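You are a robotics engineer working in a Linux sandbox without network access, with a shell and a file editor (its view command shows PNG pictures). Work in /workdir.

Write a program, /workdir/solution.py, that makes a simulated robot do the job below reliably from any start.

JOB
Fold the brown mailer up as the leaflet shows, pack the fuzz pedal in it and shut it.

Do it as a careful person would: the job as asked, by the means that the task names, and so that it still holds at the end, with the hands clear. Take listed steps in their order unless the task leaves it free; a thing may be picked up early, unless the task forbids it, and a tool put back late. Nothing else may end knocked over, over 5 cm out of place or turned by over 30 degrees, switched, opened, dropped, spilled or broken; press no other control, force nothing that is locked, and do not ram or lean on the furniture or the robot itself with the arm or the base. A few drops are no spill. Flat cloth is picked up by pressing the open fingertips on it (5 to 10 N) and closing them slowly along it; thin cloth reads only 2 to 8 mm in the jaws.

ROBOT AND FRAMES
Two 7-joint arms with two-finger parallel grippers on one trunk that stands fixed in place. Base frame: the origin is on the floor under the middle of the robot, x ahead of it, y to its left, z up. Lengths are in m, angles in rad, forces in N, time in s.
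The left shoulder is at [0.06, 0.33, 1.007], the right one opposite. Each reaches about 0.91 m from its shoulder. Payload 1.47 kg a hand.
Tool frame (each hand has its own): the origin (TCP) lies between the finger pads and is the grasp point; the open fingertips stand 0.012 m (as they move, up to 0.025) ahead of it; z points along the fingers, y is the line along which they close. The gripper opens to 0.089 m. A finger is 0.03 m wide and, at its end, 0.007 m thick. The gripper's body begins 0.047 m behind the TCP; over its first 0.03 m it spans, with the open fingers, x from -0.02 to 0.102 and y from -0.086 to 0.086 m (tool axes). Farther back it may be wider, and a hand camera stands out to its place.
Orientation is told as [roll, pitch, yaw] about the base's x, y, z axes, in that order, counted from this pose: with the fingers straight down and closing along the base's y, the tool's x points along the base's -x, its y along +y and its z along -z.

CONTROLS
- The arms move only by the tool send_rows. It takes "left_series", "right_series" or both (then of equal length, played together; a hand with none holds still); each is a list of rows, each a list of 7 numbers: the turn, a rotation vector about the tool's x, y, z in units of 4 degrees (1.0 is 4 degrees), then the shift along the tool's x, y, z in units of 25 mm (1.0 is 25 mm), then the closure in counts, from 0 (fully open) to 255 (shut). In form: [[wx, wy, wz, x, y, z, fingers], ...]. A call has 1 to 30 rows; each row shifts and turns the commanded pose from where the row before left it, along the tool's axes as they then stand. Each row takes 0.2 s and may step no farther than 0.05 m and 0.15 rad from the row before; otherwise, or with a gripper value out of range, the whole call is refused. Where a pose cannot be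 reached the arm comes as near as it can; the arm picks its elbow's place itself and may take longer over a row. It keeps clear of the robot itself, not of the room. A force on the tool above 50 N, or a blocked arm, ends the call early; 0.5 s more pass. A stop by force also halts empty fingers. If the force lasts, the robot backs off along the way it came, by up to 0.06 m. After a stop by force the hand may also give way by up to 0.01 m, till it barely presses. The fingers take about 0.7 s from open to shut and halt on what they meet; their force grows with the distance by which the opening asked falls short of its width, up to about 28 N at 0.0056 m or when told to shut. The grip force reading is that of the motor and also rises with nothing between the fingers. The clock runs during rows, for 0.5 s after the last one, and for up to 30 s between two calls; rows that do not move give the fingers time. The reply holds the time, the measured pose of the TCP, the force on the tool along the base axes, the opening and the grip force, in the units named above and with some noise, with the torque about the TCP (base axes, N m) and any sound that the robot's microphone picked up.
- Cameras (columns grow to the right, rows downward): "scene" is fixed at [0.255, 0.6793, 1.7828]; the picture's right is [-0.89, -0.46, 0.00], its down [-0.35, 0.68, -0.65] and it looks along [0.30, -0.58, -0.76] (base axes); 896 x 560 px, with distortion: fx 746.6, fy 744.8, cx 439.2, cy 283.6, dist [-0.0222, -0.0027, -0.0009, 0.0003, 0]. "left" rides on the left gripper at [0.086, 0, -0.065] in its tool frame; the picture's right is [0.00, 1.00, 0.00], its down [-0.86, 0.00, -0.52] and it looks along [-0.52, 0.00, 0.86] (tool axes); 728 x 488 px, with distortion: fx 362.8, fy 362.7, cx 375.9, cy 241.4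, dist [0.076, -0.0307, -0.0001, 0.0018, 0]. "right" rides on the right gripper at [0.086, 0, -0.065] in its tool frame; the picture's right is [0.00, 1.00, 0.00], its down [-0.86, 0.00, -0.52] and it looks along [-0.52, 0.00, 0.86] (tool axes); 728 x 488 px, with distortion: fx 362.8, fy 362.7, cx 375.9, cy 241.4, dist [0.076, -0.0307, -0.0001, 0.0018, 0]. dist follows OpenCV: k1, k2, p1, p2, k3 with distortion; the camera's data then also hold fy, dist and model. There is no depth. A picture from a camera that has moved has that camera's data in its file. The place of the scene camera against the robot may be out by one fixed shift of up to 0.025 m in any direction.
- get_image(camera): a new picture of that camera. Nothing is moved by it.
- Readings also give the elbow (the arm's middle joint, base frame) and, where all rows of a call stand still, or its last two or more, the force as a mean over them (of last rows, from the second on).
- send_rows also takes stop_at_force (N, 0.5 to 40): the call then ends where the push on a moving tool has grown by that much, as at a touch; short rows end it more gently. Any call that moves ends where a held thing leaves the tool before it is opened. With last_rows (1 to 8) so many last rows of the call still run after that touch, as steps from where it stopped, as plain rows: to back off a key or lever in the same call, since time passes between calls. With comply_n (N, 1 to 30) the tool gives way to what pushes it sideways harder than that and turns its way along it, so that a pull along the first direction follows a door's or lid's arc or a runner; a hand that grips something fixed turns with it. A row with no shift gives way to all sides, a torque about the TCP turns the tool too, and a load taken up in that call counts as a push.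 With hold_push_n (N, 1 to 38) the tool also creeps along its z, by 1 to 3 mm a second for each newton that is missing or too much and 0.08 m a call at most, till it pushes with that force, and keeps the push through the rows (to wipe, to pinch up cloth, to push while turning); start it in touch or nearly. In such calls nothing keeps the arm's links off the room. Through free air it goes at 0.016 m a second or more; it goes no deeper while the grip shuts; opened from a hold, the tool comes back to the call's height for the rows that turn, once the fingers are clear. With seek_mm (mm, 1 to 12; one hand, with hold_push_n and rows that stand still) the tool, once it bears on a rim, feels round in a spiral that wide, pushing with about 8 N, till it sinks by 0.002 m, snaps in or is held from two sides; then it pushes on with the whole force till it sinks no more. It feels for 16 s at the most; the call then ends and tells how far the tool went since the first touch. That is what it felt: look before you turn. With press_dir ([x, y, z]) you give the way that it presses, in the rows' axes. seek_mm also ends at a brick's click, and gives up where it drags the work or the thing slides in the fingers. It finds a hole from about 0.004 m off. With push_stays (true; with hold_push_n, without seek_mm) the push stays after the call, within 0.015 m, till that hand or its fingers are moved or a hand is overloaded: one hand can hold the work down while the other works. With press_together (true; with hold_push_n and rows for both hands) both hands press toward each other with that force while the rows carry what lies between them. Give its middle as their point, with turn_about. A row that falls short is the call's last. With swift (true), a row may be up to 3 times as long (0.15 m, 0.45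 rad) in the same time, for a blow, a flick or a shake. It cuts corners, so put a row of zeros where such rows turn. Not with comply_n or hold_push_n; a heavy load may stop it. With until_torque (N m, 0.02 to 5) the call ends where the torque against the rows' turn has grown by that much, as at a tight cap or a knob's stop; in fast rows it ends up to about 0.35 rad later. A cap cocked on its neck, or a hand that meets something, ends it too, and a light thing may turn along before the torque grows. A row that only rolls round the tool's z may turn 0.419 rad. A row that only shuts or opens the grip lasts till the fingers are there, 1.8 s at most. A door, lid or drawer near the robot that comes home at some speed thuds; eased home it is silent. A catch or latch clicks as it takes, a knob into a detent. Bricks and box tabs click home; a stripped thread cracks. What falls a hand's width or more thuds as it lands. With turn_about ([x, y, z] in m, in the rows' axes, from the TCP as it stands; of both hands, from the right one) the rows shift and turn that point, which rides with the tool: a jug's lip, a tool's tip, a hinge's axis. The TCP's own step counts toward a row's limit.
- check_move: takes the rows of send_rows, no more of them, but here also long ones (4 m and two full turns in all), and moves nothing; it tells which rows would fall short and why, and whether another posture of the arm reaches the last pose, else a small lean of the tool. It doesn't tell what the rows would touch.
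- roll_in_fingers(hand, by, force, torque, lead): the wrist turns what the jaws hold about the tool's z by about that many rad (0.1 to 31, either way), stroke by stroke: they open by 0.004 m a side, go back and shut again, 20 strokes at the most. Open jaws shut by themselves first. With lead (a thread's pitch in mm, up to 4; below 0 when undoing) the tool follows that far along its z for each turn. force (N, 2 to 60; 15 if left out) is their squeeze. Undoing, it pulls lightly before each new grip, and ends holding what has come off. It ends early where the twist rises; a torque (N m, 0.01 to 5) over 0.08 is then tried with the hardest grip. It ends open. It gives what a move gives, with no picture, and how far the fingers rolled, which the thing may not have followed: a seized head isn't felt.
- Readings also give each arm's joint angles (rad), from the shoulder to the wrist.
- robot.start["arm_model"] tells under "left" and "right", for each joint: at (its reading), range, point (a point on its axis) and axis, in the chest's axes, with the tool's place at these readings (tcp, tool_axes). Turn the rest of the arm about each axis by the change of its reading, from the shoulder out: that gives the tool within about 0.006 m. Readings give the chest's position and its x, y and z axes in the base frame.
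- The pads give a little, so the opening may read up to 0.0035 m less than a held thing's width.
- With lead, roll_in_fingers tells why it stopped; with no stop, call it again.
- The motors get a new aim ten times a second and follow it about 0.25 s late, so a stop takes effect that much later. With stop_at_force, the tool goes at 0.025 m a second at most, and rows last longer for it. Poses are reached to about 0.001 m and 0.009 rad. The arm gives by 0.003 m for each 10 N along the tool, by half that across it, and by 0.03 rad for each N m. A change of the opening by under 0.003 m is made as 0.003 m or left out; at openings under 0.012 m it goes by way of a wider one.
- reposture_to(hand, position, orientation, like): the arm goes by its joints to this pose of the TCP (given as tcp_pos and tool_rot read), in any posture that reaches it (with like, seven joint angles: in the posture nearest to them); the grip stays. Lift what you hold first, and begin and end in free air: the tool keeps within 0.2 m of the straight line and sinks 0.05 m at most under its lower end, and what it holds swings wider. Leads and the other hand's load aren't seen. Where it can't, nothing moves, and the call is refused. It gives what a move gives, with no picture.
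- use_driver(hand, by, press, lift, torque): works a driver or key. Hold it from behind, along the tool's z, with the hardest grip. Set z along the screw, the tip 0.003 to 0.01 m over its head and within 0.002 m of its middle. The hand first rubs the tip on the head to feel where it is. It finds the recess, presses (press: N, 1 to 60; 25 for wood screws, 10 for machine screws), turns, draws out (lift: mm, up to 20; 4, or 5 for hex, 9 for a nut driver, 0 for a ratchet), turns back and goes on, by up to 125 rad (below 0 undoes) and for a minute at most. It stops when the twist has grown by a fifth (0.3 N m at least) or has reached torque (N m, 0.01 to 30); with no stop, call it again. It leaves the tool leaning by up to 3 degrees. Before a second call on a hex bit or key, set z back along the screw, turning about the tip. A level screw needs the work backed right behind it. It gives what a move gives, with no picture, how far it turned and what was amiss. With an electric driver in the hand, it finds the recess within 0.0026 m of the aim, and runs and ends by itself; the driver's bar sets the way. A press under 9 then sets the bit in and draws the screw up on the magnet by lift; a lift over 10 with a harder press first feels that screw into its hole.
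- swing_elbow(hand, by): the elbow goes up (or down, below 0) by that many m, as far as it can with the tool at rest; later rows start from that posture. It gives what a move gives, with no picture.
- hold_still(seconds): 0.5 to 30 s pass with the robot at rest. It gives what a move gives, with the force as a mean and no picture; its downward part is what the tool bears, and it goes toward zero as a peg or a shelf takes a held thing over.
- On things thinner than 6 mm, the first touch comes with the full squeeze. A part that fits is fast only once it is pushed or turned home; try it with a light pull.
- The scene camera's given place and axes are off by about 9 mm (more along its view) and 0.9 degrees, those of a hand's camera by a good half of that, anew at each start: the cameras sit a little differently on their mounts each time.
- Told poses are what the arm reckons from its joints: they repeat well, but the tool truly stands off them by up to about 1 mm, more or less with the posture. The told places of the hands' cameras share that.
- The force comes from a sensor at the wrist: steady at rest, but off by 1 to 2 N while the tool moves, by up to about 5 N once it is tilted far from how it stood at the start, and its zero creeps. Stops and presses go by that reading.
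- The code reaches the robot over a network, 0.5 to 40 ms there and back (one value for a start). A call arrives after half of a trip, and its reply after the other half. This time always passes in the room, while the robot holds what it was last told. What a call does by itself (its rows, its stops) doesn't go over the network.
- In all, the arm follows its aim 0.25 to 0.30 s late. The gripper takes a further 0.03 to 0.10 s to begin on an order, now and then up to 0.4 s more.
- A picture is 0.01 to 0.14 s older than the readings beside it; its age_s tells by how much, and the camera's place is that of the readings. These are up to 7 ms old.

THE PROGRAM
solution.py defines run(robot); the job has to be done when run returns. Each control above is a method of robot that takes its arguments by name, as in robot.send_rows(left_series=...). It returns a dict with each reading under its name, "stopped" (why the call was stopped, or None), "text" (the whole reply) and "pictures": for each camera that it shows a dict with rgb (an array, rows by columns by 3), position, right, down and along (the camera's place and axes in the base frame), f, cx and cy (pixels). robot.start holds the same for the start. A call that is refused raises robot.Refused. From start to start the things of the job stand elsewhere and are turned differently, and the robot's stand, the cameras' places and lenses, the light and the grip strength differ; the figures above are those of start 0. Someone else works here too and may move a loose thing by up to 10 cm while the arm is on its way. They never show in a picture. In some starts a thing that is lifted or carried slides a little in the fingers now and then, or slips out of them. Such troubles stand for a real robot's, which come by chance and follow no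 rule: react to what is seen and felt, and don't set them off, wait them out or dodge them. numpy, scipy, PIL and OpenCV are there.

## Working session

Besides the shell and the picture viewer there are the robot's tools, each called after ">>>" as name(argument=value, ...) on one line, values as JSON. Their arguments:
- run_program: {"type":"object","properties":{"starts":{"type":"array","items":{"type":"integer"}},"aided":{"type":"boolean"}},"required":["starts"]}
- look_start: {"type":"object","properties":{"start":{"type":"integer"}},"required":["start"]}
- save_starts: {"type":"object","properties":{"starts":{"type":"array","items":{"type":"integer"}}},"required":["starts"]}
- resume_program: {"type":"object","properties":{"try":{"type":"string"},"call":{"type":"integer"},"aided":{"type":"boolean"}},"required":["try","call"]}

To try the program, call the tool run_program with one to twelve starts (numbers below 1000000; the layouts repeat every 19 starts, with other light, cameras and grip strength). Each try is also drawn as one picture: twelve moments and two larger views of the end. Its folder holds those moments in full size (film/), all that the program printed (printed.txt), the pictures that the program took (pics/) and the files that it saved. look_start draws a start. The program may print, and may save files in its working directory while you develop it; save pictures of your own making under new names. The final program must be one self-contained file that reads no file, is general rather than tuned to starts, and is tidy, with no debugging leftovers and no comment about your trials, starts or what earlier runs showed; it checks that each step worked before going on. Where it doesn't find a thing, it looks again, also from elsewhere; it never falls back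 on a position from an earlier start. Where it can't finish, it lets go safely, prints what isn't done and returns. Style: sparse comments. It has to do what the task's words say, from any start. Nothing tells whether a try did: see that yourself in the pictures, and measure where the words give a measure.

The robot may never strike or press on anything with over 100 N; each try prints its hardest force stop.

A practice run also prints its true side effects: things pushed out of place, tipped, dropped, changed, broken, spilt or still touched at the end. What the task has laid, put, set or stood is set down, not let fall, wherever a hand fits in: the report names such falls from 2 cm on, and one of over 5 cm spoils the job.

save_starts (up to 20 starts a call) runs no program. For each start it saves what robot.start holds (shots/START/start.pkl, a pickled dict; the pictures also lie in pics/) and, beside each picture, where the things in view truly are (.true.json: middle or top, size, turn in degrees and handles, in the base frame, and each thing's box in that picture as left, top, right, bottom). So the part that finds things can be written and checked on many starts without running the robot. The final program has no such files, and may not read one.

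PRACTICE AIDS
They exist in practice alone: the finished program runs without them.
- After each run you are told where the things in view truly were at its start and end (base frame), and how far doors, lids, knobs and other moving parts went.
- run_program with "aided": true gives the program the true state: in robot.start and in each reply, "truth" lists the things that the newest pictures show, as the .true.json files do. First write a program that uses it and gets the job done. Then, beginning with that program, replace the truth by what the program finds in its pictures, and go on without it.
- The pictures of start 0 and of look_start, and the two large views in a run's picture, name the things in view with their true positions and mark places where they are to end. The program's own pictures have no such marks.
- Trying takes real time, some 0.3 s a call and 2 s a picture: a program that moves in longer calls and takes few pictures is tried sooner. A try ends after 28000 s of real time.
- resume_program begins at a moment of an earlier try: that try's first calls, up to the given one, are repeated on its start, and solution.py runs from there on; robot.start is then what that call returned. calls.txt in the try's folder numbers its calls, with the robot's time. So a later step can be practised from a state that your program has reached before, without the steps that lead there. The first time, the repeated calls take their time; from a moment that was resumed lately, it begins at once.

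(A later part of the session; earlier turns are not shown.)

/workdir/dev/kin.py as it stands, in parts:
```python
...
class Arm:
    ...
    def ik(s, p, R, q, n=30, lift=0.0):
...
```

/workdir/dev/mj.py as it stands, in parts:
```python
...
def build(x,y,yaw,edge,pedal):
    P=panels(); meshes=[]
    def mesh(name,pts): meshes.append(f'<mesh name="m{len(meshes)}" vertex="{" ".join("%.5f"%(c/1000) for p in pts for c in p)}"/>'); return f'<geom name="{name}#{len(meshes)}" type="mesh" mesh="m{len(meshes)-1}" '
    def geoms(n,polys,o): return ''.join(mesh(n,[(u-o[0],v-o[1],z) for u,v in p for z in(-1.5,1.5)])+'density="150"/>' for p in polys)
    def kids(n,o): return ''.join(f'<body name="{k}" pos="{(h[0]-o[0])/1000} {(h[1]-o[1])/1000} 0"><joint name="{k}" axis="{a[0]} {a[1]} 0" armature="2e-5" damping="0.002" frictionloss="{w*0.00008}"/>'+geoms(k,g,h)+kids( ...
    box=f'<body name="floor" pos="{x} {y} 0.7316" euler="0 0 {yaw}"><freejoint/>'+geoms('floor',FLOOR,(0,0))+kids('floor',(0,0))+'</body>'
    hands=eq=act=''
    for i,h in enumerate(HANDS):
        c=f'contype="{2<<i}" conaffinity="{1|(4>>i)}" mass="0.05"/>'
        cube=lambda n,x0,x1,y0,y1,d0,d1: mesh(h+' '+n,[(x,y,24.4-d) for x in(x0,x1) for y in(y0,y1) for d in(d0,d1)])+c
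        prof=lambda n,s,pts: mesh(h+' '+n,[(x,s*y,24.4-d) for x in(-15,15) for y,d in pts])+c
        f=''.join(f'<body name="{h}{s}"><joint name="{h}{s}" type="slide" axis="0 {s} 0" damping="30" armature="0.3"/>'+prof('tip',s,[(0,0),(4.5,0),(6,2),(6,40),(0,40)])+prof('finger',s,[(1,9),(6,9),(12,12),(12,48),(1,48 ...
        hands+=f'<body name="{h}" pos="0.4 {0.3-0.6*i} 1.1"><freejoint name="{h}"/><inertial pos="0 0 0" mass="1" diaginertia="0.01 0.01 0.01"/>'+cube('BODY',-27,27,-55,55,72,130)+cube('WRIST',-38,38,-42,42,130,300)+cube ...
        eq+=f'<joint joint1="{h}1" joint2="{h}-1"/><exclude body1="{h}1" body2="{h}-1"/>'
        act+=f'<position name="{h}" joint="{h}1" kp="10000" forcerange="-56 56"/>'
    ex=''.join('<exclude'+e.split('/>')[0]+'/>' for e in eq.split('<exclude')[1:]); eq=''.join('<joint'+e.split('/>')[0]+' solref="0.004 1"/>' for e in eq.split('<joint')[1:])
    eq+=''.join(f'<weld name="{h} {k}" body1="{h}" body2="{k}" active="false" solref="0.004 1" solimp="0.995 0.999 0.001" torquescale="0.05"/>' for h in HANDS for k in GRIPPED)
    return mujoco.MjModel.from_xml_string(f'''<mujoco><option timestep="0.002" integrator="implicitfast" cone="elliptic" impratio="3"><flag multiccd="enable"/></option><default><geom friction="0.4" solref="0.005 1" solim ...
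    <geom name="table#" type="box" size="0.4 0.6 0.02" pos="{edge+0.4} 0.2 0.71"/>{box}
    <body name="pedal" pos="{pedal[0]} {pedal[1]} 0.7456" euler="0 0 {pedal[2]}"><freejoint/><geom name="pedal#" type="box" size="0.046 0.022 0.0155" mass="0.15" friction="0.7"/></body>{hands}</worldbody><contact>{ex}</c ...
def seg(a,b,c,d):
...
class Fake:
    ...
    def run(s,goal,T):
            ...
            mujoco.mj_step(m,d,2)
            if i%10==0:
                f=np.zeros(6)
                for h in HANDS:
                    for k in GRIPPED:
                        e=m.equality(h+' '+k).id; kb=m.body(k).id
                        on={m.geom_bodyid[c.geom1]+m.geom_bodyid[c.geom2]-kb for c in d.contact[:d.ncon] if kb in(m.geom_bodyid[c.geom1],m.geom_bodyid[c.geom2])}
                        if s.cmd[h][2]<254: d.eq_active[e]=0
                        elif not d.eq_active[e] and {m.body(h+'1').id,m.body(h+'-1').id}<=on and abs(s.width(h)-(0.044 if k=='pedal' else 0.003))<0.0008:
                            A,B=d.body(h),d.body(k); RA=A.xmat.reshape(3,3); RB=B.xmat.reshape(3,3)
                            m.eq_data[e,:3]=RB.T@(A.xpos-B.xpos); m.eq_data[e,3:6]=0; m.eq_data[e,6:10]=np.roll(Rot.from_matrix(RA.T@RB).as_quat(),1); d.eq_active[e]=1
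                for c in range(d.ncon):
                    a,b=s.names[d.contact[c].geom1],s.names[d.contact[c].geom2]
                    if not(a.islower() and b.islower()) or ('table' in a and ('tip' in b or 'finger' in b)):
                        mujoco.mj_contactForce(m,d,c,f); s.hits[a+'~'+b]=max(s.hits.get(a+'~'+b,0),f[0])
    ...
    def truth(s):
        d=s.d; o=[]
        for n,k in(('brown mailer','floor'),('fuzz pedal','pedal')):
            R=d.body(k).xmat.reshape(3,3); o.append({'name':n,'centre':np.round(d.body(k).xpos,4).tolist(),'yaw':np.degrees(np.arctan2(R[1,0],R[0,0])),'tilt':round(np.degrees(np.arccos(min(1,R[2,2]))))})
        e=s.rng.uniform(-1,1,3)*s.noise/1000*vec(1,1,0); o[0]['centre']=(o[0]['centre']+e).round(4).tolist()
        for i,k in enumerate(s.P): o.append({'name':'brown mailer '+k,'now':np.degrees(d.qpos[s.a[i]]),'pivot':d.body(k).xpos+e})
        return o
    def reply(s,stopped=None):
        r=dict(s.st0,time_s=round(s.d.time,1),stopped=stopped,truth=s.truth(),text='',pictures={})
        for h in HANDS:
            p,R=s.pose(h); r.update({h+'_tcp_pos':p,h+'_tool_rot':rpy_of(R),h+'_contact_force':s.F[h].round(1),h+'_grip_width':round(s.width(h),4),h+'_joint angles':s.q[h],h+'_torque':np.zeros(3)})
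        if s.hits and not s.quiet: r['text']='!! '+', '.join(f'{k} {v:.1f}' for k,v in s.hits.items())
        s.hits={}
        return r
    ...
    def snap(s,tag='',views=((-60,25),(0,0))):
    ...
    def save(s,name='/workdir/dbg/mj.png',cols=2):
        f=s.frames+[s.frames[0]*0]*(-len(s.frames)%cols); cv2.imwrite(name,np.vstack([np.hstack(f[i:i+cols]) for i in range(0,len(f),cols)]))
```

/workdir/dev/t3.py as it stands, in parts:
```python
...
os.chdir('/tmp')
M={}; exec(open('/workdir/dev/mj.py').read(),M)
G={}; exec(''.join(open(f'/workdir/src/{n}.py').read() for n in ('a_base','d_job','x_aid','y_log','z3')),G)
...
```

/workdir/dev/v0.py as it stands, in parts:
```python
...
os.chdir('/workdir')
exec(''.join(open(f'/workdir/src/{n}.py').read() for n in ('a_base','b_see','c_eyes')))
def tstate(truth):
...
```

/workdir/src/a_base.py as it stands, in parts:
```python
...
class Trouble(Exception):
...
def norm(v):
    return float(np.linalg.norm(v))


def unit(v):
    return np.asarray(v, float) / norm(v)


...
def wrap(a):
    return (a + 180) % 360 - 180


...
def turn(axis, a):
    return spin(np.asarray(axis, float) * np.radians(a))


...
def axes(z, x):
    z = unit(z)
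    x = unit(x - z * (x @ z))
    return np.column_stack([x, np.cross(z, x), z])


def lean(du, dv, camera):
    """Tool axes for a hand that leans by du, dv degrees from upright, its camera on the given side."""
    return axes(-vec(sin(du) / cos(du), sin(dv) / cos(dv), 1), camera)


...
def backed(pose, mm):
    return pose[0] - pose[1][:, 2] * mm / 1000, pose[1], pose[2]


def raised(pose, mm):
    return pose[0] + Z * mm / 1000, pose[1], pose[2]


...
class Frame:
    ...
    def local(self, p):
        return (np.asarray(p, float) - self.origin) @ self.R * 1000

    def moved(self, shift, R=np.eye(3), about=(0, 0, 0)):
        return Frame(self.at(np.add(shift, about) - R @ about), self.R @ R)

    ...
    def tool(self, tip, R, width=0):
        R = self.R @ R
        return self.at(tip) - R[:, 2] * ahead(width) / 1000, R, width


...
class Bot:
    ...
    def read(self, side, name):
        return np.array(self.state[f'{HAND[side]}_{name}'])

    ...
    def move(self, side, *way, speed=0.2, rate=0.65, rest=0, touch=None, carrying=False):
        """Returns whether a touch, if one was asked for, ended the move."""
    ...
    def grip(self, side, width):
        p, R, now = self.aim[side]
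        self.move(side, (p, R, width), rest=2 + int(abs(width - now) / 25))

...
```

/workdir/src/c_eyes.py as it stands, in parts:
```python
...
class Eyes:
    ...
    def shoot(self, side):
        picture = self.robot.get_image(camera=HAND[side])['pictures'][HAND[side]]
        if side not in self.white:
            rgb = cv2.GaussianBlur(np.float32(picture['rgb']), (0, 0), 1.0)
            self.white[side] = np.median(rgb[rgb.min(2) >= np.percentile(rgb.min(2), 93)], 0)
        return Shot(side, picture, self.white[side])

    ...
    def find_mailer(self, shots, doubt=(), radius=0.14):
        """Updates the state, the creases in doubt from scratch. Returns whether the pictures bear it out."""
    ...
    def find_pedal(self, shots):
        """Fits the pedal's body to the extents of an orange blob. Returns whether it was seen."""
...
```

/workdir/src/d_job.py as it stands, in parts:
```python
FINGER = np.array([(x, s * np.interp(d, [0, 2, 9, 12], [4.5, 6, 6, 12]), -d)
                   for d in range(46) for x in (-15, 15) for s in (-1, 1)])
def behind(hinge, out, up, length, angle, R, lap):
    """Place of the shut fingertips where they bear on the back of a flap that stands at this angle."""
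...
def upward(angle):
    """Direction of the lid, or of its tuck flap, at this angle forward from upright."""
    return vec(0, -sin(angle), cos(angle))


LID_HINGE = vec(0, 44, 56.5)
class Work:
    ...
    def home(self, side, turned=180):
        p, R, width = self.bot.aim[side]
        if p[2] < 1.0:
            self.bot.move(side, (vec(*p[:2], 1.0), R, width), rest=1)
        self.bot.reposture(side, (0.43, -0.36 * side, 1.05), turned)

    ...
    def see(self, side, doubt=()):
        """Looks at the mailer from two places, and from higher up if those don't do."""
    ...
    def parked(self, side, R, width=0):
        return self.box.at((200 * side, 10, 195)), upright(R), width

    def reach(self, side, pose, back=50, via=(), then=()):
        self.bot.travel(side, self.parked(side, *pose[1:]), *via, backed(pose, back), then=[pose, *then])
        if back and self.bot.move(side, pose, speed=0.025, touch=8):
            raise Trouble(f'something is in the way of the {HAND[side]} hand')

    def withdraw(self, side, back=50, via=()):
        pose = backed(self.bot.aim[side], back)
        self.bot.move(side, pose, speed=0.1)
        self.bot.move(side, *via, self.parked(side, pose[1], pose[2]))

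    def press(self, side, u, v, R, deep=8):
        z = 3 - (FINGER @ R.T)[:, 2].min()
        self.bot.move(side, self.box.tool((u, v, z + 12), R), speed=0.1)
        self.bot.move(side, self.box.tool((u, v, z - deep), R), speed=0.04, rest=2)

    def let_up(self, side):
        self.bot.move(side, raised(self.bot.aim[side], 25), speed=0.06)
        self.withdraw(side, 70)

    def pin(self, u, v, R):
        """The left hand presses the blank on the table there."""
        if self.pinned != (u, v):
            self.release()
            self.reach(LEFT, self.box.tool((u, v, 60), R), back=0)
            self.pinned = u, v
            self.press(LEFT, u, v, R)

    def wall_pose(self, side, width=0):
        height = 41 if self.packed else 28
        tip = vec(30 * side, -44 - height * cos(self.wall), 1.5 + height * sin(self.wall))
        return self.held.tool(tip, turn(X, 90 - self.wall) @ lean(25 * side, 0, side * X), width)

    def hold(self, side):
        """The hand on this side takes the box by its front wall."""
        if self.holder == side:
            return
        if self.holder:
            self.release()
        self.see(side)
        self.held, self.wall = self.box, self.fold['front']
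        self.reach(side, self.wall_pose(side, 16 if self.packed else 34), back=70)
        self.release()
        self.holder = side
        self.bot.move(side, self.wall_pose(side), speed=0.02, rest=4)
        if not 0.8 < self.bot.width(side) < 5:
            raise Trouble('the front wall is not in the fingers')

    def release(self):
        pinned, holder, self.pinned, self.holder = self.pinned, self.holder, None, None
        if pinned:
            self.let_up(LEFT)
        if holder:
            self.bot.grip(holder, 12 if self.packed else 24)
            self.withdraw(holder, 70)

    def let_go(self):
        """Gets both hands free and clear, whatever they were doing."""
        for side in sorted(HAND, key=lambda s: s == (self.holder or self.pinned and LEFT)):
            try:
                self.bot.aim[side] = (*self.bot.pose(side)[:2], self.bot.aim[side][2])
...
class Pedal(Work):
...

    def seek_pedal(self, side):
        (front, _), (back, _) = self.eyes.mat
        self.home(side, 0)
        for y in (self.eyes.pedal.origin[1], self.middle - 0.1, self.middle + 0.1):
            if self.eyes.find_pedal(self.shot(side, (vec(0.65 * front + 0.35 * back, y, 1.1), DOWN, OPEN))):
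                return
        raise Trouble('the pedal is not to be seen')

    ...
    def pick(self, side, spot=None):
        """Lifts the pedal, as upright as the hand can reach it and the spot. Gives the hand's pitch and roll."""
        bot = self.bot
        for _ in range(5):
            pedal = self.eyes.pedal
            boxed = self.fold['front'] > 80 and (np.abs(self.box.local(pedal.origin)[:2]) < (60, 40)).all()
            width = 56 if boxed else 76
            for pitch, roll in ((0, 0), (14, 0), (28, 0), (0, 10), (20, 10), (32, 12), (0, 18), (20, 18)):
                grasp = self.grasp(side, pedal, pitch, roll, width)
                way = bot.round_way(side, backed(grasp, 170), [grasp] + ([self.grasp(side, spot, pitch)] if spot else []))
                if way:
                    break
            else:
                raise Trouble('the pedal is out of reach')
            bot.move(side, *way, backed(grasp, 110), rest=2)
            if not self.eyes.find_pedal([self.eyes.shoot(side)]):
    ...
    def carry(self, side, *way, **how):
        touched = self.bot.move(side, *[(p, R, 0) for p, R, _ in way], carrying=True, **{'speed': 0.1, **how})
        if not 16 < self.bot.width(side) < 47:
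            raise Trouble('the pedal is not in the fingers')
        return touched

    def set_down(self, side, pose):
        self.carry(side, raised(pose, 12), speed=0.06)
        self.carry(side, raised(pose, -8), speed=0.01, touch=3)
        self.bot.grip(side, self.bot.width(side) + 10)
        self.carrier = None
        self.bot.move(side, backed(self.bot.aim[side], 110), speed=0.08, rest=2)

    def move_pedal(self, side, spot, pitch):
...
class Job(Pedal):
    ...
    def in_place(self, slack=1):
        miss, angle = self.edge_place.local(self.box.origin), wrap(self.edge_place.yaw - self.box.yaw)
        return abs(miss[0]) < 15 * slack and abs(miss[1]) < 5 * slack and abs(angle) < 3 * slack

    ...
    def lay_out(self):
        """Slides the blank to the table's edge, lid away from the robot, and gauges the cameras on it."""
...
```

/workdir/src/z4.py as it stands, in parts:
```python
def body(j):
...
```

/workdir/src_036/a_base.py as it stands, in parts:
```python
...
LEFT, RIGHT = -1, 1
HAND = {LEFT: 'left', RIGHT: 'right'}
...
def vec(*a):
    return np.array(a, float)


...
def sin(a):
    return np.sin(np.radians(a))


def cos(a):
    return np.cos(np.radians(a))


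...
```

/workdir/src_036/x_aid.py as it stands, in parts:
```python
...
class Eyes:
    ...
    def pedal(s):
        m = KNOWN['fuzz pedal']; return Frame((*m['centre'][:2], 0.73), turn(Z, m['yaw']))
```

```bash
cd /workdir; python - <<'E'
s=open('src/d_job.py').read()
s=s.replace('''    def wall_pose(self, side, width=0):''','''    def wall_pose(self, side, width=0, box=None):''').replace("return self.held.tool(tip,","return (box or self.held).tool(tip,")
s=s.replace('''        """The hand on this side takes the box by its front wall."""''','''        """The hand on this side takes the box by its front wall, and draws it to its place on the mat."""''')
s=s.replace('''        self.release()
        self.holder = side
        self.bot.move(side, self.wall_pose(side), speed=0.02, rest=4)
        if not 0.8 < self.bot.width(side) < 5:
            raise Trouble('the front wall is not in the fingers')
''','''        self.bot.move(side, self.wall_pose(side), speed=0.02, rest=4)
        if not 0.8 < self.bot.width(side) < 5:
            raise Trouble('the front wall is not in the fingers')
        self.release()
        self.holder, goal = side, self.inner_place
        if norm(goal.origin - self.held.origin) > 0.012 or abs(wrap(goal.yaw - self.held.yaw)) > 4:
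            self.held = goal
            self.bot.move(side, self.wall_pose(side), speed=0.06, rate=0.3)
            self.fold.update(x=goal.origin[0], y=goal.origin[1], yaw=goal.yaw)

    def begin(self, side):
        """The other hand holds the box, and this one has a look at it."""
        if self.holder != -side:
            self.hold(-side)
            self.see(side)
''').replace('''        if self.holder == side:
            return
        if self.holder:''','''        if self.holder:''')
s+='''
    def crease_back(self, side):
        """The front is lifted from the table's edge while the back wall is held down, so the lid ends raised."""
        if not self.in_place(1.4):
            self.lay_out()
        self.pin(-30, 78, lean(-35, 18, Y))
        self.see(side)
        if not self.in_place(1.4):
            raise Trouble('the blank has been moved')
        bot, box, R = self.bot, self.box, lean(0, -30, X)

        def pose(a):
            return box.tool(behind(vec(0, 44, 1.5), -Y, Z, 143.5, a, R, 16), R)

        self.reach(side, pose(-4), back=45, via=[box.tool((20, -70, 130), lean(0, -10, X))])
        bot.move(side, *map(pose, range(0, 91, 5)), speed=0.1, rest=2)
        bot.move(side, *map(pose, range(85, 29, -5)), speed=0.15)
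        R = lean(20, 0, X)
        bot.move(side, box.tool((0, -115, 90), lean(0, -20, X)), box.tool((20, -100, 150), lean(10, -5, X)),
                 box.tool((70, -10, 150), R))
        self.release()
        bot.move(side, box.tool((45, 18, 60), R))
        self.press(side, 45, 18, R, deep=4)
        self.pin(-45, 20, lean(-40, 0, -Y))
        self.let_up(side)

    def fold_front(self, side):
        self.pin(-45, 20, lean(-40, 0, -Y))
        bot, box, start = self.bot, self.box, round(self.fold['front'])

        def pose(a):
            R = lean(np.interp(a, [80, 110], [0, 10]), np.interp(a, [80, 110], [-30, -25]), X)
            return box.tool(behind(vec(15, -44, 1.5), -Y, Z, 55.5, a, R, 14), R)

        self.reach(side, pose(start - 10), back=45, via=[box.tool((35, -70, 130), lean(0, -10, X))])
        bot.move(side, *map(pose, range(start - 5, 146, 5)), pose(150), speed=0.06, rest=2)
        bot.move(side, *map(pose, range(145, 59, -10)), speed=0.1)
        self.withdraw(side, 20, via=[box.tool((40, -80, 130), lean(10, -10, X))])

    def fold_back(self, side):
        self.pin(-120, -5, lean(-40, 0, -Y))
        self.see(side)
        bot, box, R, start = self.bot, self.box, lean(25, 0, X), round(self.fold['back'])

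        def pose(a):
            return box.tool(behind(vec(0, 44, 1.5), Y, Z, 186, a, R, 22), R)

        first = pose(start - 6)
        clear = first[0] + 0.015 * box.R[:, 1], *first[1:]
        self.reach(side, first, back=0, via=[backed(clear, 70), clear])
        bot.move(side, *map(pose, range(start, 146, 5)), pose(148), speed=0.1, rest=2)
        bot.move(side, *map(pose, range(140, 59, -10)), speed=0.15)
        self.withdraw(side, 60)

    def fold_ears(self, side):
        self.begin(side)
        box, R = self.box, lean(52 * side, 0, -Y)
        for end, wall in ((-1, 'front'), (1, 'back')):
            hinge, out, inward = vec(72 * side, end * (44 + 15 * cos(self.fold[wall])), 15), side * X, -end * Y

            def pose(a):
                along, back = out * cos(a) + inward * sin(a), out * sin(a) - inward * cos(a)
                radius = np.interp(a, [30, 80], [34, 27])
                return box.tool(hinge + radius * along + back * (1.5 - (FINGER[:48] @ R.T @ back).min()), R)

            self.reach(side, pose(-20))
            self.bot.move(side, *map(pose, range(-15, 151, 5)), speed=0.06, rest=2)
            self.bot.move(side, *map(pose, range(150, 69, -10)), speed=0.1)
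            self.withdraw(side, 60)

    def roll(self, side):
        """The holding hand tilts the box, a finger gets under the side flap and rolls it over the ears."""
        self.begin(side)
        bot, box, clicks = self.bot, self.box, self.bot.clicks
        far = 77 if self.fold['outer wall', -side] > 60 else 194
        lifted = self.held.moved((0, 0, 2), turn(Y, -side * np.degrees(np.arcsin(50 / (far + 194)))), (-side * far, 0, 0))

        def pose(a):
            R = lean(side * np.interp(a, [40, 90], [35, 20]), 0, -Y)
            return box.tool(behind(vec(75.5 * side, 0, 1.5), side * X, Z, 119, a, R, np.interp(a, [20, 60], [28, 20])), R)

        def jaws(u, z, width):
            return box.tool(((u + width / 2) * side, -3, z), lean(0, -12, -Y), width)

        def top(z):
            return box.tool((72 * side, 0, z), lean(15 * side, -5, -Y))

        self.reach(side, box.tool((222 * side, 0, 14), lean(35 * side, 0, -Y)))
        bot.move(-side, self.wall_pose(-side, box=lifted), speed=0.05, rest=2)
        bot.move(side, pose(20), speed=0.08)
        bot.move(-side, self.wall_pose(-side), speed=0.04, rest=1)
        bot.move(side, *map(pose, range(25, 61, 5)), speed=0.08)
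        self.wall = self.fold['front'] = 90
        bot.move(-side, self.wall_pose(-side), speed=0.03, rate=0.3)
        bot.move(side, *map(pose, range(65, 96, 5)), speed=0.08, rest=1)
        bot.move(side, box.tool((62 * side, -3, 100), lean(15 * side, -12, -Y)), jaws(45, 88, 0), speed=0.05)
        bot.move(side, *[jaws(45, 88, w) for w in range(5, 51, 5)], rest=2)
        bot.move(side, jaws(38, 72, 50), jaws(38, 57, 50), jaws(40, 45, 50), jaws(42, 35, 48), speed=0.03, rest=1)
        bot.move(side, jaws(48, 25, 38), jaws(56, 22, 26), jaws(62, 22, 16), jaws(72.5, 22, 0), speed=0.012, rest=4)
        width = bot.width(side)
        bot.move(side, jaws(60, 22, 25), rest=3)
        bot.move(side, jaws(60, 72, 25), speed=0.1)
        if not 7 < width < 11.5:
            raise Trouble(f'the {HAND[side]} wall is not rolled over')
        for z in (51, 49, 47):
            bot.move(side, top(72), speed=0.1, rest=3)
            bot.move(side, top(z), speed=0.02, rest=2)
            if bot.clicks > clicks:
                break
        self.withdraw(side, 40)

    def square_back(self, side):
        self.begin(side)
        box, R = self.box, lean(25 * side, 0, side * X)

        def pose(a):
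            return box.tool(behind(vec(25 * side, 44, 1.5), Y, Z, 186, a, R, 22), R)

        start = round(min(self.fold['back'] + self.fold['lid'], 80))
        self.reach(side, pose(start - 12), via=[box.tool((150 * side, 150, 215), R)])
        self.bot.move(side, *map(pose, range(start - 10, 98, 5)), pose(100), speed=0.06, rest=2)
        self.bot.move(side, *map(pose, range(95, 69, -5)), speed=0.1)
        self.withdraw(side, 50)

    def open_lid(self, side):
        self.begin(side)
        box = self.box

        def pose(a):
            R = lean(20 * side, np.interp(a, [0, 60], [-15, -5]), -Y)
            length = np.interp(a, [20, 60], [131, 105])
            return box.tool(behind(LID_HINGE + 25 * side * X, -Y, Z, length, 90 + a, R, 20), R)

        self.reach(side, pose(-25), back=30)
        self.bot.move(side, *map(pose, range(-20, 91, 5)), speed=0.08, rest=2)
        self.bot.move(side, *map(pose, range(90, 29, -10)), speed=0.1)
        self.withdraw(side, 60)

    def pedal_inside(self):
        offset, angle = self.box.local(self.eyes.pedal.origin), wrap(2 * (self.eyes.pedal.yaw - self.box.yaw)) / 2
        return abs(offset[0]) < 20 and abs(offset[1]) + abs(angle) * 0.8 < 18

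    def pack(self):
        self.release()
        side = RIGHT if self.box.local(self.eyes.pedal.origin)[0] > -60 else LEFT
        self.home(-side)
        self.home(side)
        pitch, roll = self.pick(side)
        if pitch or roll:
            self.carry(side, *self.beside(side, pitch))
            self.move_pedal(side, self.box.moved((160 * side, 10, 0), turn(Z, 30 * side)), pitch)
            self.pick(side)

        def over(z):
            return self.box.tool((0, -2, z), lean(0, 0, side * X), 43)

        if not self.in_box(self.bot.tip(side)):
            self.carry(side, *self.beside(side, 0), self.box.tool((160 * side, -2, 30), lean(0, 0, side * X), 43))
        self.carry(side, raised(self.bot.aim[side], 85 - self.box.local(self.bot.tip(side))[2]))
        for _ in range(4):
            box = self.box
            self.carry(side, over(85), rest=2)
            if self.eyes.find_mailer([self.eyes.shoot(side)]) and norm(self.box.origin - box.origin) < 0.01:
                if not self.carry(side, over(78), over(24), speed=0.025, touch=5):
                    break
                self.carry(side, raised(self.bot.aim[side], 85 - self.box.local(self.bot.tip(side))[2]))
        else:
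            self.carry(side, self.box.tool((160 * side, -2, 85), lean(0, 0, side * X), 43))
            raise Trouble("the pedal won't go into the box")
        self.set_down(side, over(12))
        self.bot.move(side, self.parked(side, *self.bot.aim[side][1:]))
        self.packed = self.eyes.find_pedal(self.see(side)) and self.pedal_inside()
        if not self.packed:
            raise Trouble("the pedal doesn't lie in the box")

    def beside(self, side, pitch):
        """The way of the pedal round the open lid."""
        p, R, _ = self.bot.aim[side]
        u, v, _ = self.box.local(self.bot.tip(side))
        R = turn(Z, 30 * side) @ lean(-pitch * side, 0, side * X)
        return [self.box.tool((max(u * side, 165) * side, v, 30), R, 43), self.box.tool((165 * side, 10, 30), R, 43)]

    def fold_tuck(self, side):
        self.begin(side)
        bot, box, lid, start = self.bot, self.box, self.fold['lid'], round(self.fold['tuck'])

        def pose(a, width=0):
            along = upward(lid + a)
            return box.tool(LID_HINGE + 85 * upward(lid) + 27 * along + 44 * side * X, axes(-side * X, -along), width)

        self.reach(side, pose(start, 44), back=60, then=[pose(55), pose(105)])
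        bot.move(side, pose(start), speed=0.02, rest=4)
        bot.move(side, *map(pose, range(start + 5, 103, 5)), pose(105), rate=0.5, rest=2)
        bot.move(side, *map(pose, range(95, 54, -10)))
        bot.grip(side, 24)
        self.withdraw(side, 70)

    def fold_wing(self, side):
        """A fingertip pushes the wing up, then the jaws press it flat against the lid."""
        self.begin(side)
        bot, box, lid, out = self.bot, self.box, self.fold['lid'], side * X

        def place(give):
            along, inward = upward(lid + give), upward(lid + give + 90)
            return LID_HINGE + 64.5 * out + 36 * along, inward, axes(-sin(80) * out - cos(80) * along, along)

        def push(a):
            hinge, inward, R = place(np.interp(a, [0, 20, 50, 85], [0, 24, 24, 12]))
            back = out * sin(a) - inward * cos(a)
            edge = hinge + 28 * (out * cos(a) + inward * sin(a))
            return box.tool(edge + back * (1.5 - (FINGER[:48] @ R.T @ back).min()), R)

        def jaws(a, width=None):
            hinge, inward, R = place(np.interp(a, [85, 120], [12, 0]))
            front = 28 * sin(a) - 1.5 * cos(a)
            width = front + np.interp(a, [120, 150], [22, 1.5]) if width is None else width
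            return box.tool(hinge + (28 * cos(a) + 1.5 * sin(a) + 2) * out + (front - width / 2) * inward, R, width)

        self.reach(side, push(-25), back=40)
        bot.move(side, *map(push, range(-20, 86, 5)), speed=0.06)
        bot.move(side, *[jaws(85, w) for w in range(0, 50, 5)], jaws(85), rest=2)
        bot.move(side, *map(jaws, range(90, 171, 5)), speed=0.02, rest=2)
        bot.move(side, (*jaws(176)[:2], 0), speed=0.02, rest=4)
        bot.move(side, *map(jaws, range(160, 74, -10)), speed=0.04)
        self.withdraw(side, 50)

    def shut(self, side):
        """The rear finger brings the lid down, while the front one keeps the tuck flap bent in."""
        self.release()
        self.see(side)
        bot, hold = self.bot, lean(-14, 0, -X)
        self.reach(LEFT, self.box.tool((-82, -2, 75), hold, 56))
        bot.move(LEFT, self.box.tool((-82, -2, 50), hold, 56), speed=0.02, rest=2)
        box, start = self.box, min(round(self.fold['lid']), 45)

        def jaws(rear, across, width):
            R = turn(across, -12) @ axes(np.cross(X, across), X)
            return box.tool(rear + across * width / 2 + 25 * X - 15 * R[:, 0], R, width)

        def pushing(lid, tilt, width):
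            across = upward(90 + tilt)
            if lid < 10:
                return jaws(LID_HINGE + 85 * upward(lid) + 11 * upward(180 + tilt) - 1.5 * across, across, width)
            outer = upward(lid - 90)
            rear = LID_HINGE + np.interp(lid, [10, 45], [74, 63]) * upward(lid) + 1.5 * outer
            return jaws(rear + outer * max(0, 6 * across @ outer), across, width)

        def tucking(lid, tuck, radius):
            rear = LID_HINGE + 63 * upward(lid) + 1.5 * upward(lid - 90)
            front = LID_HINGE + 85 * upward(lid) + radius * upward(lid + tuck) + 1.5 * upward(lid + tuck - 90)
            return jaws(rear, unit(front - rear), norm(front - rear))

        self.reach(side, pushing(start - 10, 0, np.interp(start, [0, 35], [62, 86])), back=70)
        bot.move(side, *[pushing(a, 0, np.interp(a, [0, 35], [62, 76])) for a in range(start, 46, 5)], speed=0.08)
        bot.move(side, tucking(47, 40, 42), speed=0.03, rest=2)
        bot.move(side, *[tucking(47, a, np.interp(a, [60, 116], [38, 28])) for a in range(48, 117, 4)], speed=0.02, rest=3)
        bot.move(side, *[tucking(a, 116, np.interp(a, [47, 67], [28, 21])) for a in range(49, 68, 2)], speed=0.02, rest=1)
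        bot.move(side, pushing(68, 20, 44), speed=0.02, rest=2)
        bot.move(side, *[pushing(a, np.interp(a, [68, 85], [20, 0]), 44) for a in range(70, 97, 2)], speed=0.02, rest=3)
        bot.move(side, raised(bot.aim[side], 25), speed=0.02)
        self.withdraw(side, 50)
        self.let_up(LEFT)

    def attempt(self, what, step):
        for _ in range(4):
            try:
                return step()
            except self.troubles as trouble:
                print(f'Could not yet {what}: {trouble}')
                self.let_go()
        raise Trouble(f'could not {what}')

    def crease(self, what, step, side, expected, slack):
        """Runs a folding step till the pictures show its creases at their expected angles, less the slack."""
        def done():
            return all((self.fold[name] - angle) * np.sign(angle) > -slack for name, angle in expected.items())

        for attempt in range(4):
            try:
                if attempt and not (self.holder or self.pinned):
                    self.see(side, [*expected, *self.loose()])
                if not done():
                    step(side)
                    self.fold.update(expected)
                    self.see(side, expected)
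                if done():
                    return
            except self.troubles as trouble:
                print(f'Could not yet {what}: {trouble}')
                self.let_go()
        raise Trouble(f'could not {what}')

    def loose(self):
        return [name for name in ('front', 'back', 'lid') if self.fold[name]]

    def make_tray(self):
        self.crease('raise the lid', self.crease_back, RIGHT, {'back': 37}, 15)
        self.crease('fold up the front wall', self.fold_front, RIGHT, {'front': 74}, 12)
        self.crease('fold up the back wall', self.fold_back, RIGHT, {'back': 69}, 11)
        for side in (LEFT, RIGHT):
            ears = {('front ear', side): 76, ('back ear', side): 76}
            self.crease(f'fold in the {HAND[side]} ears', self.fold_ears, side, ears, 18)
        for side in (RIGHT, LEFT):
            wall = {(name, side): 88 for name in ('outer wall', 'wall top', 'inner wall')}
            self.crease(f'roll over the {HAND[side]} wall', self.roll, side, wall, 15)
        self.crease('square the back wall', self.square_back, LEFT, {'back': 90}, 5)
        self.crease('bend back the lid', self.open_lid, LEFT, {'lid': -43}, 8)

    def close(self):
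        self.crease('fold the tuck flap', self.fold_tuck, LEFT, {'tuck': 53}, 13)
        for side in (LEFT, RIGHT):
            self.crease(f'fold the {HAND[side]} wing of the lid', self.fold_wing, side, {('wing', side): 95}, 10)
        self.crease('shut the lid', self.shut, RIGHT, {'lid': 91}, 6)

    def work(self):
        self.attempt("slide the blank to the table's edge", self.lay_out)
        self.make_tray()
        self.attempt('pack the pedal', self.pack)
        self.close()
'''
s=s.replace('''            boxed = self.fold['front'] > 80 and (np.abs(self.box.local(pedal.origin)[:2]) < (60, 40)).all()
            width = 56 if boxed else 76
''','''            width = 56 if self.in_box(pedal.origin) else 76
''').replace('''    def seek_pedal(self, side):''','''    def in_box(self, point):
        return self.fold['front'] > 80 and (np.abs(self.box.local(point)[:2]) < (70, 44)).all()

    def seek_pedal(self, side):''')
open('src/d_job.py','w').write(s)
E
cat > src/y_log.py <<'E'


import sys, pickle, json
KEYS = {'front wall': 'front', 'back wall': 'back', 'lid': 'lid', 'tuck flap': 'tuck'}
for s_, n_ in HAND.items():
    KEYS.update({n_ + ' ' + a.replace('wing', 'lid wing'): (a, s_) for a in ('wing', 'front ear', 'back ear', 'outer wall', 'wall top', 'inner wall')})
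def short(k): return k[0].upper() if isinstance(k, str) else HAND[k[1]][0] + {'wall top': 'T'}.get(k[0], k[0][0].upper())
KNOWN = {}; LOG = open('log.txt', 'w')
def log(*a): print(*a, file=LOG, flush=True)
def note_truth(r):
    t = r.get('truth') or []
    for x in (t['things'] if isinstance(t, dict) else t): KNOWN[x['name']] = x
def true_state():
    m = KNOWN['brown mailer']
    return dict(x=m['centre'][0], y=m['centre'][1], yaw=m['yaw'], **{}) | {v: KNOWN['brown mailer ' + k]['now'] for k, v in KEYS.items() if 'brown mailer ' + k in KNOWN}
class Spy:
    """dev only: logs calls, truth changes and joints"""
    def __init__(s, robot):
        s.r = robot; s.start = dict(robot.start); s.n = 0; s.last = {}; s.Refused = robot.Refused; s.fn = None; s.q = []; s.line = []; s.fmax = {}; s.t = 0; s.pics = []
        if not s.start.get('arm_model'): s.start['arm_model'] = pickle.load(open('/workdir/shots/0/start.pkl', 'rb'))['arm_model']
        note_truth(s.start)
    def step(s):
        f = sys._getframe(2); names = []
        while f:
            if isinstance(f.f_locals.get('self'), Job): names.append(f.f_code.co_name)
            f = f.f_back
        names = [n for n in names if n not in ('make_tray', 'work', 'attempt', 'crease', 'close', '<lambda>', 'square_up', 'begin')][::-1]
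        if len(names) > 1 and names[0] in ('lay_out', 'pack') and names[1] not in ('home', 'shot', 'carry', 'release'): return names[1]
        return names[0] if names else '-'
    def flush(s):
        if s.fn: log(f'{s.n0}-{s.n} t{s.t:.0f} {s.fn}:', ' '.join(s.line), '| F', *[f'{h[0]}{v:.0f}' for h, v in s.fmax.items()])
        s.line = []; s.fmax = {}; s.n0 = s.n + 1
    def __getattr__(s, name):
        def call(**k):
            fn = s.step()
            if fn != s.fn: s.flush(); s.fn = fn
            r = getattr(s.r, name)(**k)
            if name == 'check_move':
                if 'short' in r['text']: s.line.append('{' + re.sub(r' \(1 is at the shoulder\)|hand would fall short|row [\d, ]+', '', r['text'])[:90] + '}')
                return r
            s.n += 1; note_truth(r); s.t = r.get('time_s', s.t)
            ch = []
            if name == 'get_image': s.pics.append(s.n)
            if 'brown mailer' in KNOWN:
                for key, v in true_state().items():
                    if key in CREASES and abs(v - s.last.get(key, 0)) > 6: ch.append(f'{short(key)}{v:.0f}'); s.last[key] = v
                m = KNOWN['brown mailer']; b = np.r_[np.array(m['centre']) * 1000, m['yaw']]
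                if np.abs(b - s.last.get('b', 0)).max() > 2.1: ch.append('@%.0f,%.0f,%.0f/%.0f' % tuple(b)); s.last['b'] = b
            if 'fuzz pedal' in KNOWN:
                m = KNOWN['fuzz pedal']; b = np.r_[np.array(m['centre']) * 1000, m['yaw'], m['tilt']]
                if np.abs(b - s.last.get('p', 0)).max() > 3: ch.append('P%.0f,%.0f,%.0f/%.0f/%.0f' % tuple(b)); s.last['p'] = b
            for h in HAND.values():
                if (h + '_series' in k and name == 'send_rows') or k.get('hand') == h:
                    s.fmax[h] = max(s.fmax.get(h, 0), norm(r[h + '_contact_force']))
                    s.q.append((s.n, fn, h, *[np.round(r[h + a], 4).tolist() for a in ('_tcp_pos', '_tool_rot', '_joint angles', '_contact_force', '_grip_width')]))
            keep = [l for l in r.get('text', '').split('\n') if l and not l.startswith(('left_', 'right_', 'chest', 'time_s', 'left joints allow', 'right joints allow'))]
            if keep and name != 'get_image': ch.append('<' + ('touch' if 'as much as was asked' in ' '.join(keep) else ' | '.join(keep)[:110]) + '>')
            if ch: s.line.append(f'[{s.n}]' + ','.join(ch))
            return r
        return call
    def done(s):
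        s.flush(); json.dump(s.q, open('q.json', 'w'))
def trial(robot, body):
    spy = Spy(robot); job = Job(spy); eyes = job.eyes; looks = []
    fm, fp, cal, settle = eyes.find_mailer, eyes.find_pedal, eyes.calibrate, eyes.settle; Q = []
    def err(doubt=()):
        if 'brown mailer' not in KNOWN: return ''
        t = true_state(); e = eyes.state
        return '%.0f,%.0f/%.1f' % (1000 * (e['x'] - t['x']), 1000 * (e['y'] - t['y']), wrap(e['yaw'] - t['yaw'])) + ''.join(
            f' {short(k)}={e[k]:.0f}({t[k]:.0f})' for k in CREASES if k in t and (k in doubt or (isinstance(k, str) and abs(e[k] - t[k]) > 3.5)))
    def settle2(*a): r = settle(*a); Q.append(r[0]); return r
    def keep(kind, shots, before, doubt=()):
        looks.append(dict(n=spy.n, kind=kind, calls=spy.pics[-len(shots):], sides=[s.side for s in shots], before=before, after=dict(eyes.state), doubt=list(doubt), truth=true_state() if KNOWN else None,
                          mat=eyes.mat, edge=eyes.edge, white=eyes.white, cal=eyes.calibrated, pedal=eyes.pedal and (eyes.pedal.origin, eyes.pedal.yaw), job=(job.pinned, job.holder, job.held and (job.held.origin, job.held.R), job.wall, job.packed), aim=dict(job.bot.aim)))
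        pickle.dump(looks, open('looks.pkl', 'wb'))
    def fm2(shots, doubt=(), **k):
        Q.clear(); b = dict(eyes.state); ok = fm(shots, doubt, **k); spy.line.append(f'(q{max(Q):.2f}{"*" * (len(Q) > 1)} {err(doubt)})'); keep('m', shots, b, doubt); return ok
    def fp2(shots):
        ok = fp(shots); p = KNOWN.get('fuzz pedal')
        spy.line.append('(p-)' if not ok else '(p%.0f,%.0f/%.0f)' % (*(1000 * (eyes.pedal.origin - p['centre'])[:2]), wrap(2 * (eyes.pedal.yaw - p['yaw'])) / 2) if p else '(p)'); return ok
    def cal2(shots):
        b = dict(eyes.state); cal(shots); spy.line.append(f'(cal{len(shots)} {eyes.calibrated} {err()} z{eyes.state["z"]:.4f} edge{eyes.edge:.3f})'); keep('c', shots, b)
    eyes.find_mailer, eyes.find_pedal, eyes.calibrate, eyes.settle = fm2, fp2, cal2, settle2
    def print2(*a): spy.line.append('!!' + ' '.join(map(str, a))[:200]); sys.stdout.write(f'[{spy.n}] ' + ' '.join(map(str, a))[:200] + '\n')
    globals()['print'] = lambda *a, **k: __import__('builtins').print(*a, **k) if k else print2(*a)
    try: body(job); print('END ok', spy.t)
    except Trouble as e: print('TROUBLE', e)
    finally: spy.done()
E
cat > src/z5.py <<'E'
def run(robot): trial(robot, lambda j: j.work())
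E
cat > src/z6.py <<'E'
def run(robot): trial(robot, lambda j: j.attempt('lay out', j.lay_out))
E
cat > dev/t4.py <<'E'
import sys,time,os,pickle,numpy as np,cv2
os.makedirs('/tmp/w%s'%sys.argv[1],exist_ok=True); os.chdir('/tmp/w%s'%sys.argv[1])
M={}; exec(open('/workdir/dev/mj.py').read(),M); Rot=M['Rot']; mujoco=M['mujoco']
k=int(sys.argv[1]); edge,ym,m,yaw,p,py=pickle.load(open('/workdir/dev/layouts.pkl','rb'))[k]
src=open('/workdir/dev/mj.py').read().replace('size="0.046 0.022 0.0155"','size="0.045 0.0215 0.0105"').replace("{pedal[1]} 0.7456","{pedal[1]} 0.7436").replace("abs(s.width(h)-(0.044 if","abs(s.width(h)-(0.043 if")
M={}; exec(src,M)
class R(M['Fake']):
    def get_image(s,camera):
        p,Rt=s.pose(camera); m,d=s.m,s.d; pos=p+Rt@[0.086,0,-0.065]; C=Rt@np.array([[0,1,0],[-0.857,0,-0.515],[-0.515,0,0.857]]).T
        tp=pos+[0.002,-0.002,0.001]@Rt.T
        v,u=np.mgrid[:488*2,:728*2]; ray=np.stack([((u-0.5)/2-376)/363,((v-0.5)/2-241)/363,np.ones(u.shape)],-1)@C.T; g=tp+ray*((0.73-tp[2])/np.minimum(ray[...,2:],-1e-3))
        im=np.zeros(u.shape+(3,),np.uint8)+np.uint8([130,118,104]); im[(g[...,0]>edge+0.004)&(g[...,1]>ym-0.25)]=200
        im[(g[...,0]>edge+0.024)&(g[...,0]<edge+0.424)&(abs(g[...,1]-ym)<0.226)]=(70,95,120); F=[]
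        for i in range(1,m.ngeom):
            kk=m.geom_dataid[i]; vv=m.mesh_vert[m.mesh_vertadr[kk]:][:m.mesh_vertnum[kk]] if kk>=0 else np.array([[a,b,e] for a in(-1,1) for b in(-1,1) for e in(-1,1)])*m.geom_size[i]
            w=(vv@d.geom_xmat[i].reshape(3,3).T+d.geom_xpos[i]-tp)@C; n=s.names[i]
            if w[:,2].min()<0.02: continue
            hand=n.split()[-1] in('tip','finger') or not n.islower()
            F.append((-(np.linalg.norm(w,axis=1).mean() if hand else 5 if n!='pedal' else 2),i,cv2.convexHull(np.int32(8*(2*(w[:,:2]/w[:,2:]*363+(376,241))+0.5))),(30,30,30) if hand else (180,102,60) if n=='pedal' else (150,127,101)))
        for _,_,h,c in sorted(F,key=lambda f:f[:2]): cv2.fillConvexPoly(im,h,c,shift=3)
        im=cv2.resize(im,(728,488),interpolation=cv2.INTER_AREA); s.last=im
        return {'truth':s.truth(),'pictures':{camera:dict(rgb=im,position=pos,right=C[:,0],down=C[:,1],along=C[:,2],f=363,fy=363,cx=376,cy=241,dist=[0]*5)}}
    def reposture_to(s,hand,position,orientation,like):
        Rg=M['rot_of'](orientation); p0,R0,g=s.cmd[hand]
        s.run({hand:(np.array(position),Rg,g)},2.0); s.run({},0.3); s.q[hand],e=s.arm[hand].ik(np.array(position),Rg,np.array(like),40,0.3); return s.reply()
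    def check_move(s,**k):
        (h,rows),=k.items(); h=h[:-7]; p,Rt,_=s.cmd[h]; q=s.q[h]
        for r in np.array(rows):
            p=p+Rt@r[3:6]*0.025; Rt=Rt@Rot.from_rotvec(np.radians(4*r[:3])).as_matrix()
            if np.hypot(*(p-0.25*Rt[:,2]-[0.06,0.33 if h=='left' else -0.33,0])[:2])>0.705: return {'text':'short: stretched'}
        return {'text':''}
G={}; exec(''.join(open(f'/workdir/src/{n}.py').read() for n in ('a_base','b_see','c_eyes','d_job','y_log',sys.argv[2])),G)
t=time.time(); r=R(x=m[0],y=m[1],yaw=yaw,edge=edge+0.004,pedal=(*p,py),start=k)
try: G['run'](r)
finally: print(time.time()-t); r.snap('end'); r.save(); cv2.imwrite('/workdir/dbg/last.png',r.last[...,::-1])
E
(timeout 550 python dev/t4.py 0 z5 > /tmp/o0.txt 2>&1 &  timeout 550 python dev/t4.py 12 z5 > /tmp/o12.txt 2>&1; wait); tail -n 20 /tmp/o0.txt /tmp/o12.txt; cut -c1-700 /tmp/w0/log.txt
```

```text
==> /tmp/o0.txt <==
[120] Could not yet slide the blank to the table's edge: the blank won't come to the table's edge
[242] Could not yet slide the blank to the table's edge: the blank won't come to the table's edge
[364] Could not yet slide the blank to the table's edge: the blank won't come to the table's edge
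[486] Could not yet slide the blank to the table's edge: the blank won't come to the table's edge
[488] TROUBLE could not slide the blank to the table's edge
149.3311595916748

==> /tmp/o12.txt <==
[120] Could not yet slide the blank to the table's edge: the blank won't come to the table's edge
[242] Could not yet slide the blank to the table's edge: the blank won't come to the table's edge
[364] Could not yet slide the blank to the table's edge: the blank won't come to the table's edge
[486] Could not yet slide the blank to the table's edge: the blank won't come to the table's edge
[488] TROUBLE could not slide the blank to the table's edge
176.92270517349243
1-6 t7 survey: [1]@492,-23,732/-104,P633,-200,740/-163/0 (q0.83* 3,2/0.0) (p3,2/-0) | F l0 r0
7-120 t197 slide: (q0.70 -0,-0/0.1) (p-0,0/-1) [20]@490,-22,732/-104 (q0.70 -1,-1/0.0) (p-1,-1/-1) (q0.71 -1,-2/0.1) (p-1,-1/-1) (q0.71 -1,-2/0.1) (p-1,-1/-1) [44]@487,-19,732/-104 (q0.71 -1,-2/0.0) (p-2,-1/-1) (q0.71 -1,-2/0.0) (p-1,-1/-1) (q0.73 -1,-2/0.0) (p-1,-1/-1) [68]@484,-17,732/-103 (q0.72 -1,-2/0.0) (p-1,-1/-1) (q0.72 -1,-2/0.0) (p-1,-1/-1) (q0.70 -1,-2/0.0) (p-2,-1/-1) [92]@482,-16,732/-103 (q0.70 -1,-2/0.0) (p-1,-1/-1) (q0.71 -1,-2/0.0) (p-1,-1/-1) (q0.70 -1,-2/0.0) (p-2,-1/-0) (q0.71 -1,-2/0.0) (p-1,-1/-1) !!Could not yet slide the blank to the table's edge: the blank won't come to the table's edge | F l0 r10
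121-122 t202 let_go:  | F l0 r0
123-128 t208 survey: (q0.83 2,2/-0.0) (p1,3/0) | F l0 r0
129-242 t398 slide: [134]@479,-14,732/-103 (q0.69 -1,-1/0.0) (p-0,-1/-0) (q0.71 -1,-2/0.0) (p-1,-1/-1) (q0.71 -1,-2/0.0) (p-1,-1/-1) [158]@477,-12,732/-103 (q0.69 -1,-2/0.0) (p-1,-1/-1) (q0.69 -1,-2/0.0) (p-2,-1/-1) (q0.69 -1,-2/0.0) (p-1,-1/-1) (q0.70 -1,-2/0.0) (p-1,-1/-1) [190]@475,-10,732/-102 (q0.69 -1,-2/0.0) (p-2,-1/-0) (q0.69 -1,-2/0.0) (p-1,-1/-1) (q0.70 -1,-2/0.0) (p-1,-1/-1) (q0.69 -1,-2/0.0) (p-1,-1/0) [222]@472,-9,732/-102 (q0.70 -1,-2/0.0) (p-2,-1/-1) (q0.70 -1,-2/0.0) (p-2,-1/-0) (q0.70 -1,-2/0.0) (p-1,-1/-1) !!Could not yet slide the blank to the table's edge: the blank won't come to the table's edge | F l0 r10
243-244 t402 let_go:  | F l0 r0
245-250 t409 survey: (q0.83 2,2/-0.0) (p2,2/0) | F l0 r0
251-364 t598 slide: (q0.70 -0,-1/0.0) (p-1,-0/-0) [264]@470,-7,732/-102 (q0.70 -1,-2/0.0) (p-2,-1/-1) (q0.68 -1,-2/0.0) (p-2,-1/-1) (q0.68 -2,-2/0.0) (p-2,-1/-0) (q0.68 -1,-2/0.0) (p-2,-1/-1) [296]@468,-6,732/-101 (q0.69 -2,-2/0.0) (p-2,-1/-1) (q0.67 -2,-2/0.0) (p-2,-1/-1) (q0.69 -1,-2/0.0) (p-2,-1/-1) (q0.68 -1,-2/0.0) (p-2,-1/-1) [328]@466,-4,732/-101 (q0.68 -2,-2/0.0) (p-2,-1/-1) (q0.68 -1,-2/0.0) (p-2,-1/-1) (q0.68 -1,-2/0.0) (p-2,-1/-1) (q0.68 -1,-2/0.0) (p-2,-1/-1) (q0.68 -2,-2/0.0) (p-2,-0/0) !!Could not yet slide the blank to the table's edge: the blank won't come to the table's edge | F l0 r10
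365-366 t602 let_go:  | F l0 r0
367-372 t609 survey: (q0.83 2,1/-0.0) (p2,1/-0) | F l0 r0
373-486 t785 slide: [378]@463,-3,732/-101 (q0.67 -1,-1/0.0) (p-2,-0/-0) (q0.67 -2,-2/-0.0) (p-2,-1/-1) (q0.66 -2,-2/0.0) (p-2,-1/-1) (q0.66 -2,-2/0.0) (p-2,-1/-1) (q0.66 -2,-2/0.0) (p-2,-1/-1) (q0.66 -2,-2/0.0) (p-2,-1/-1) (q0.67 -2,-2/0.0) (p-2,-1/-1) [434]@461,-1,732/-100 (q0.66 -2,-2/0.0) (p-2,-1/-1) (q0.67 -2,-2/0.0) (p-2,-1/-1) (q0.65 -2,-2/0.0) (p-2,-1/-1) (q0.65 -1,-2/0.0) (p-2,-2/-0) (q0.65 -2,-2/0.0) (p-2,-1/-1) (q0.64 -2,-2/0.0) (p-2,-2/-0) (q0.65 -2,-2/0.0) (p-2,-1/-1) !!Could not yet slide the blank to the table's edge: the blank won't come to the table's edge | F l0 r11
487-488 t790 let_go: !!TROUBLE could not slide the blank to the table's edge | F l0 r0
```

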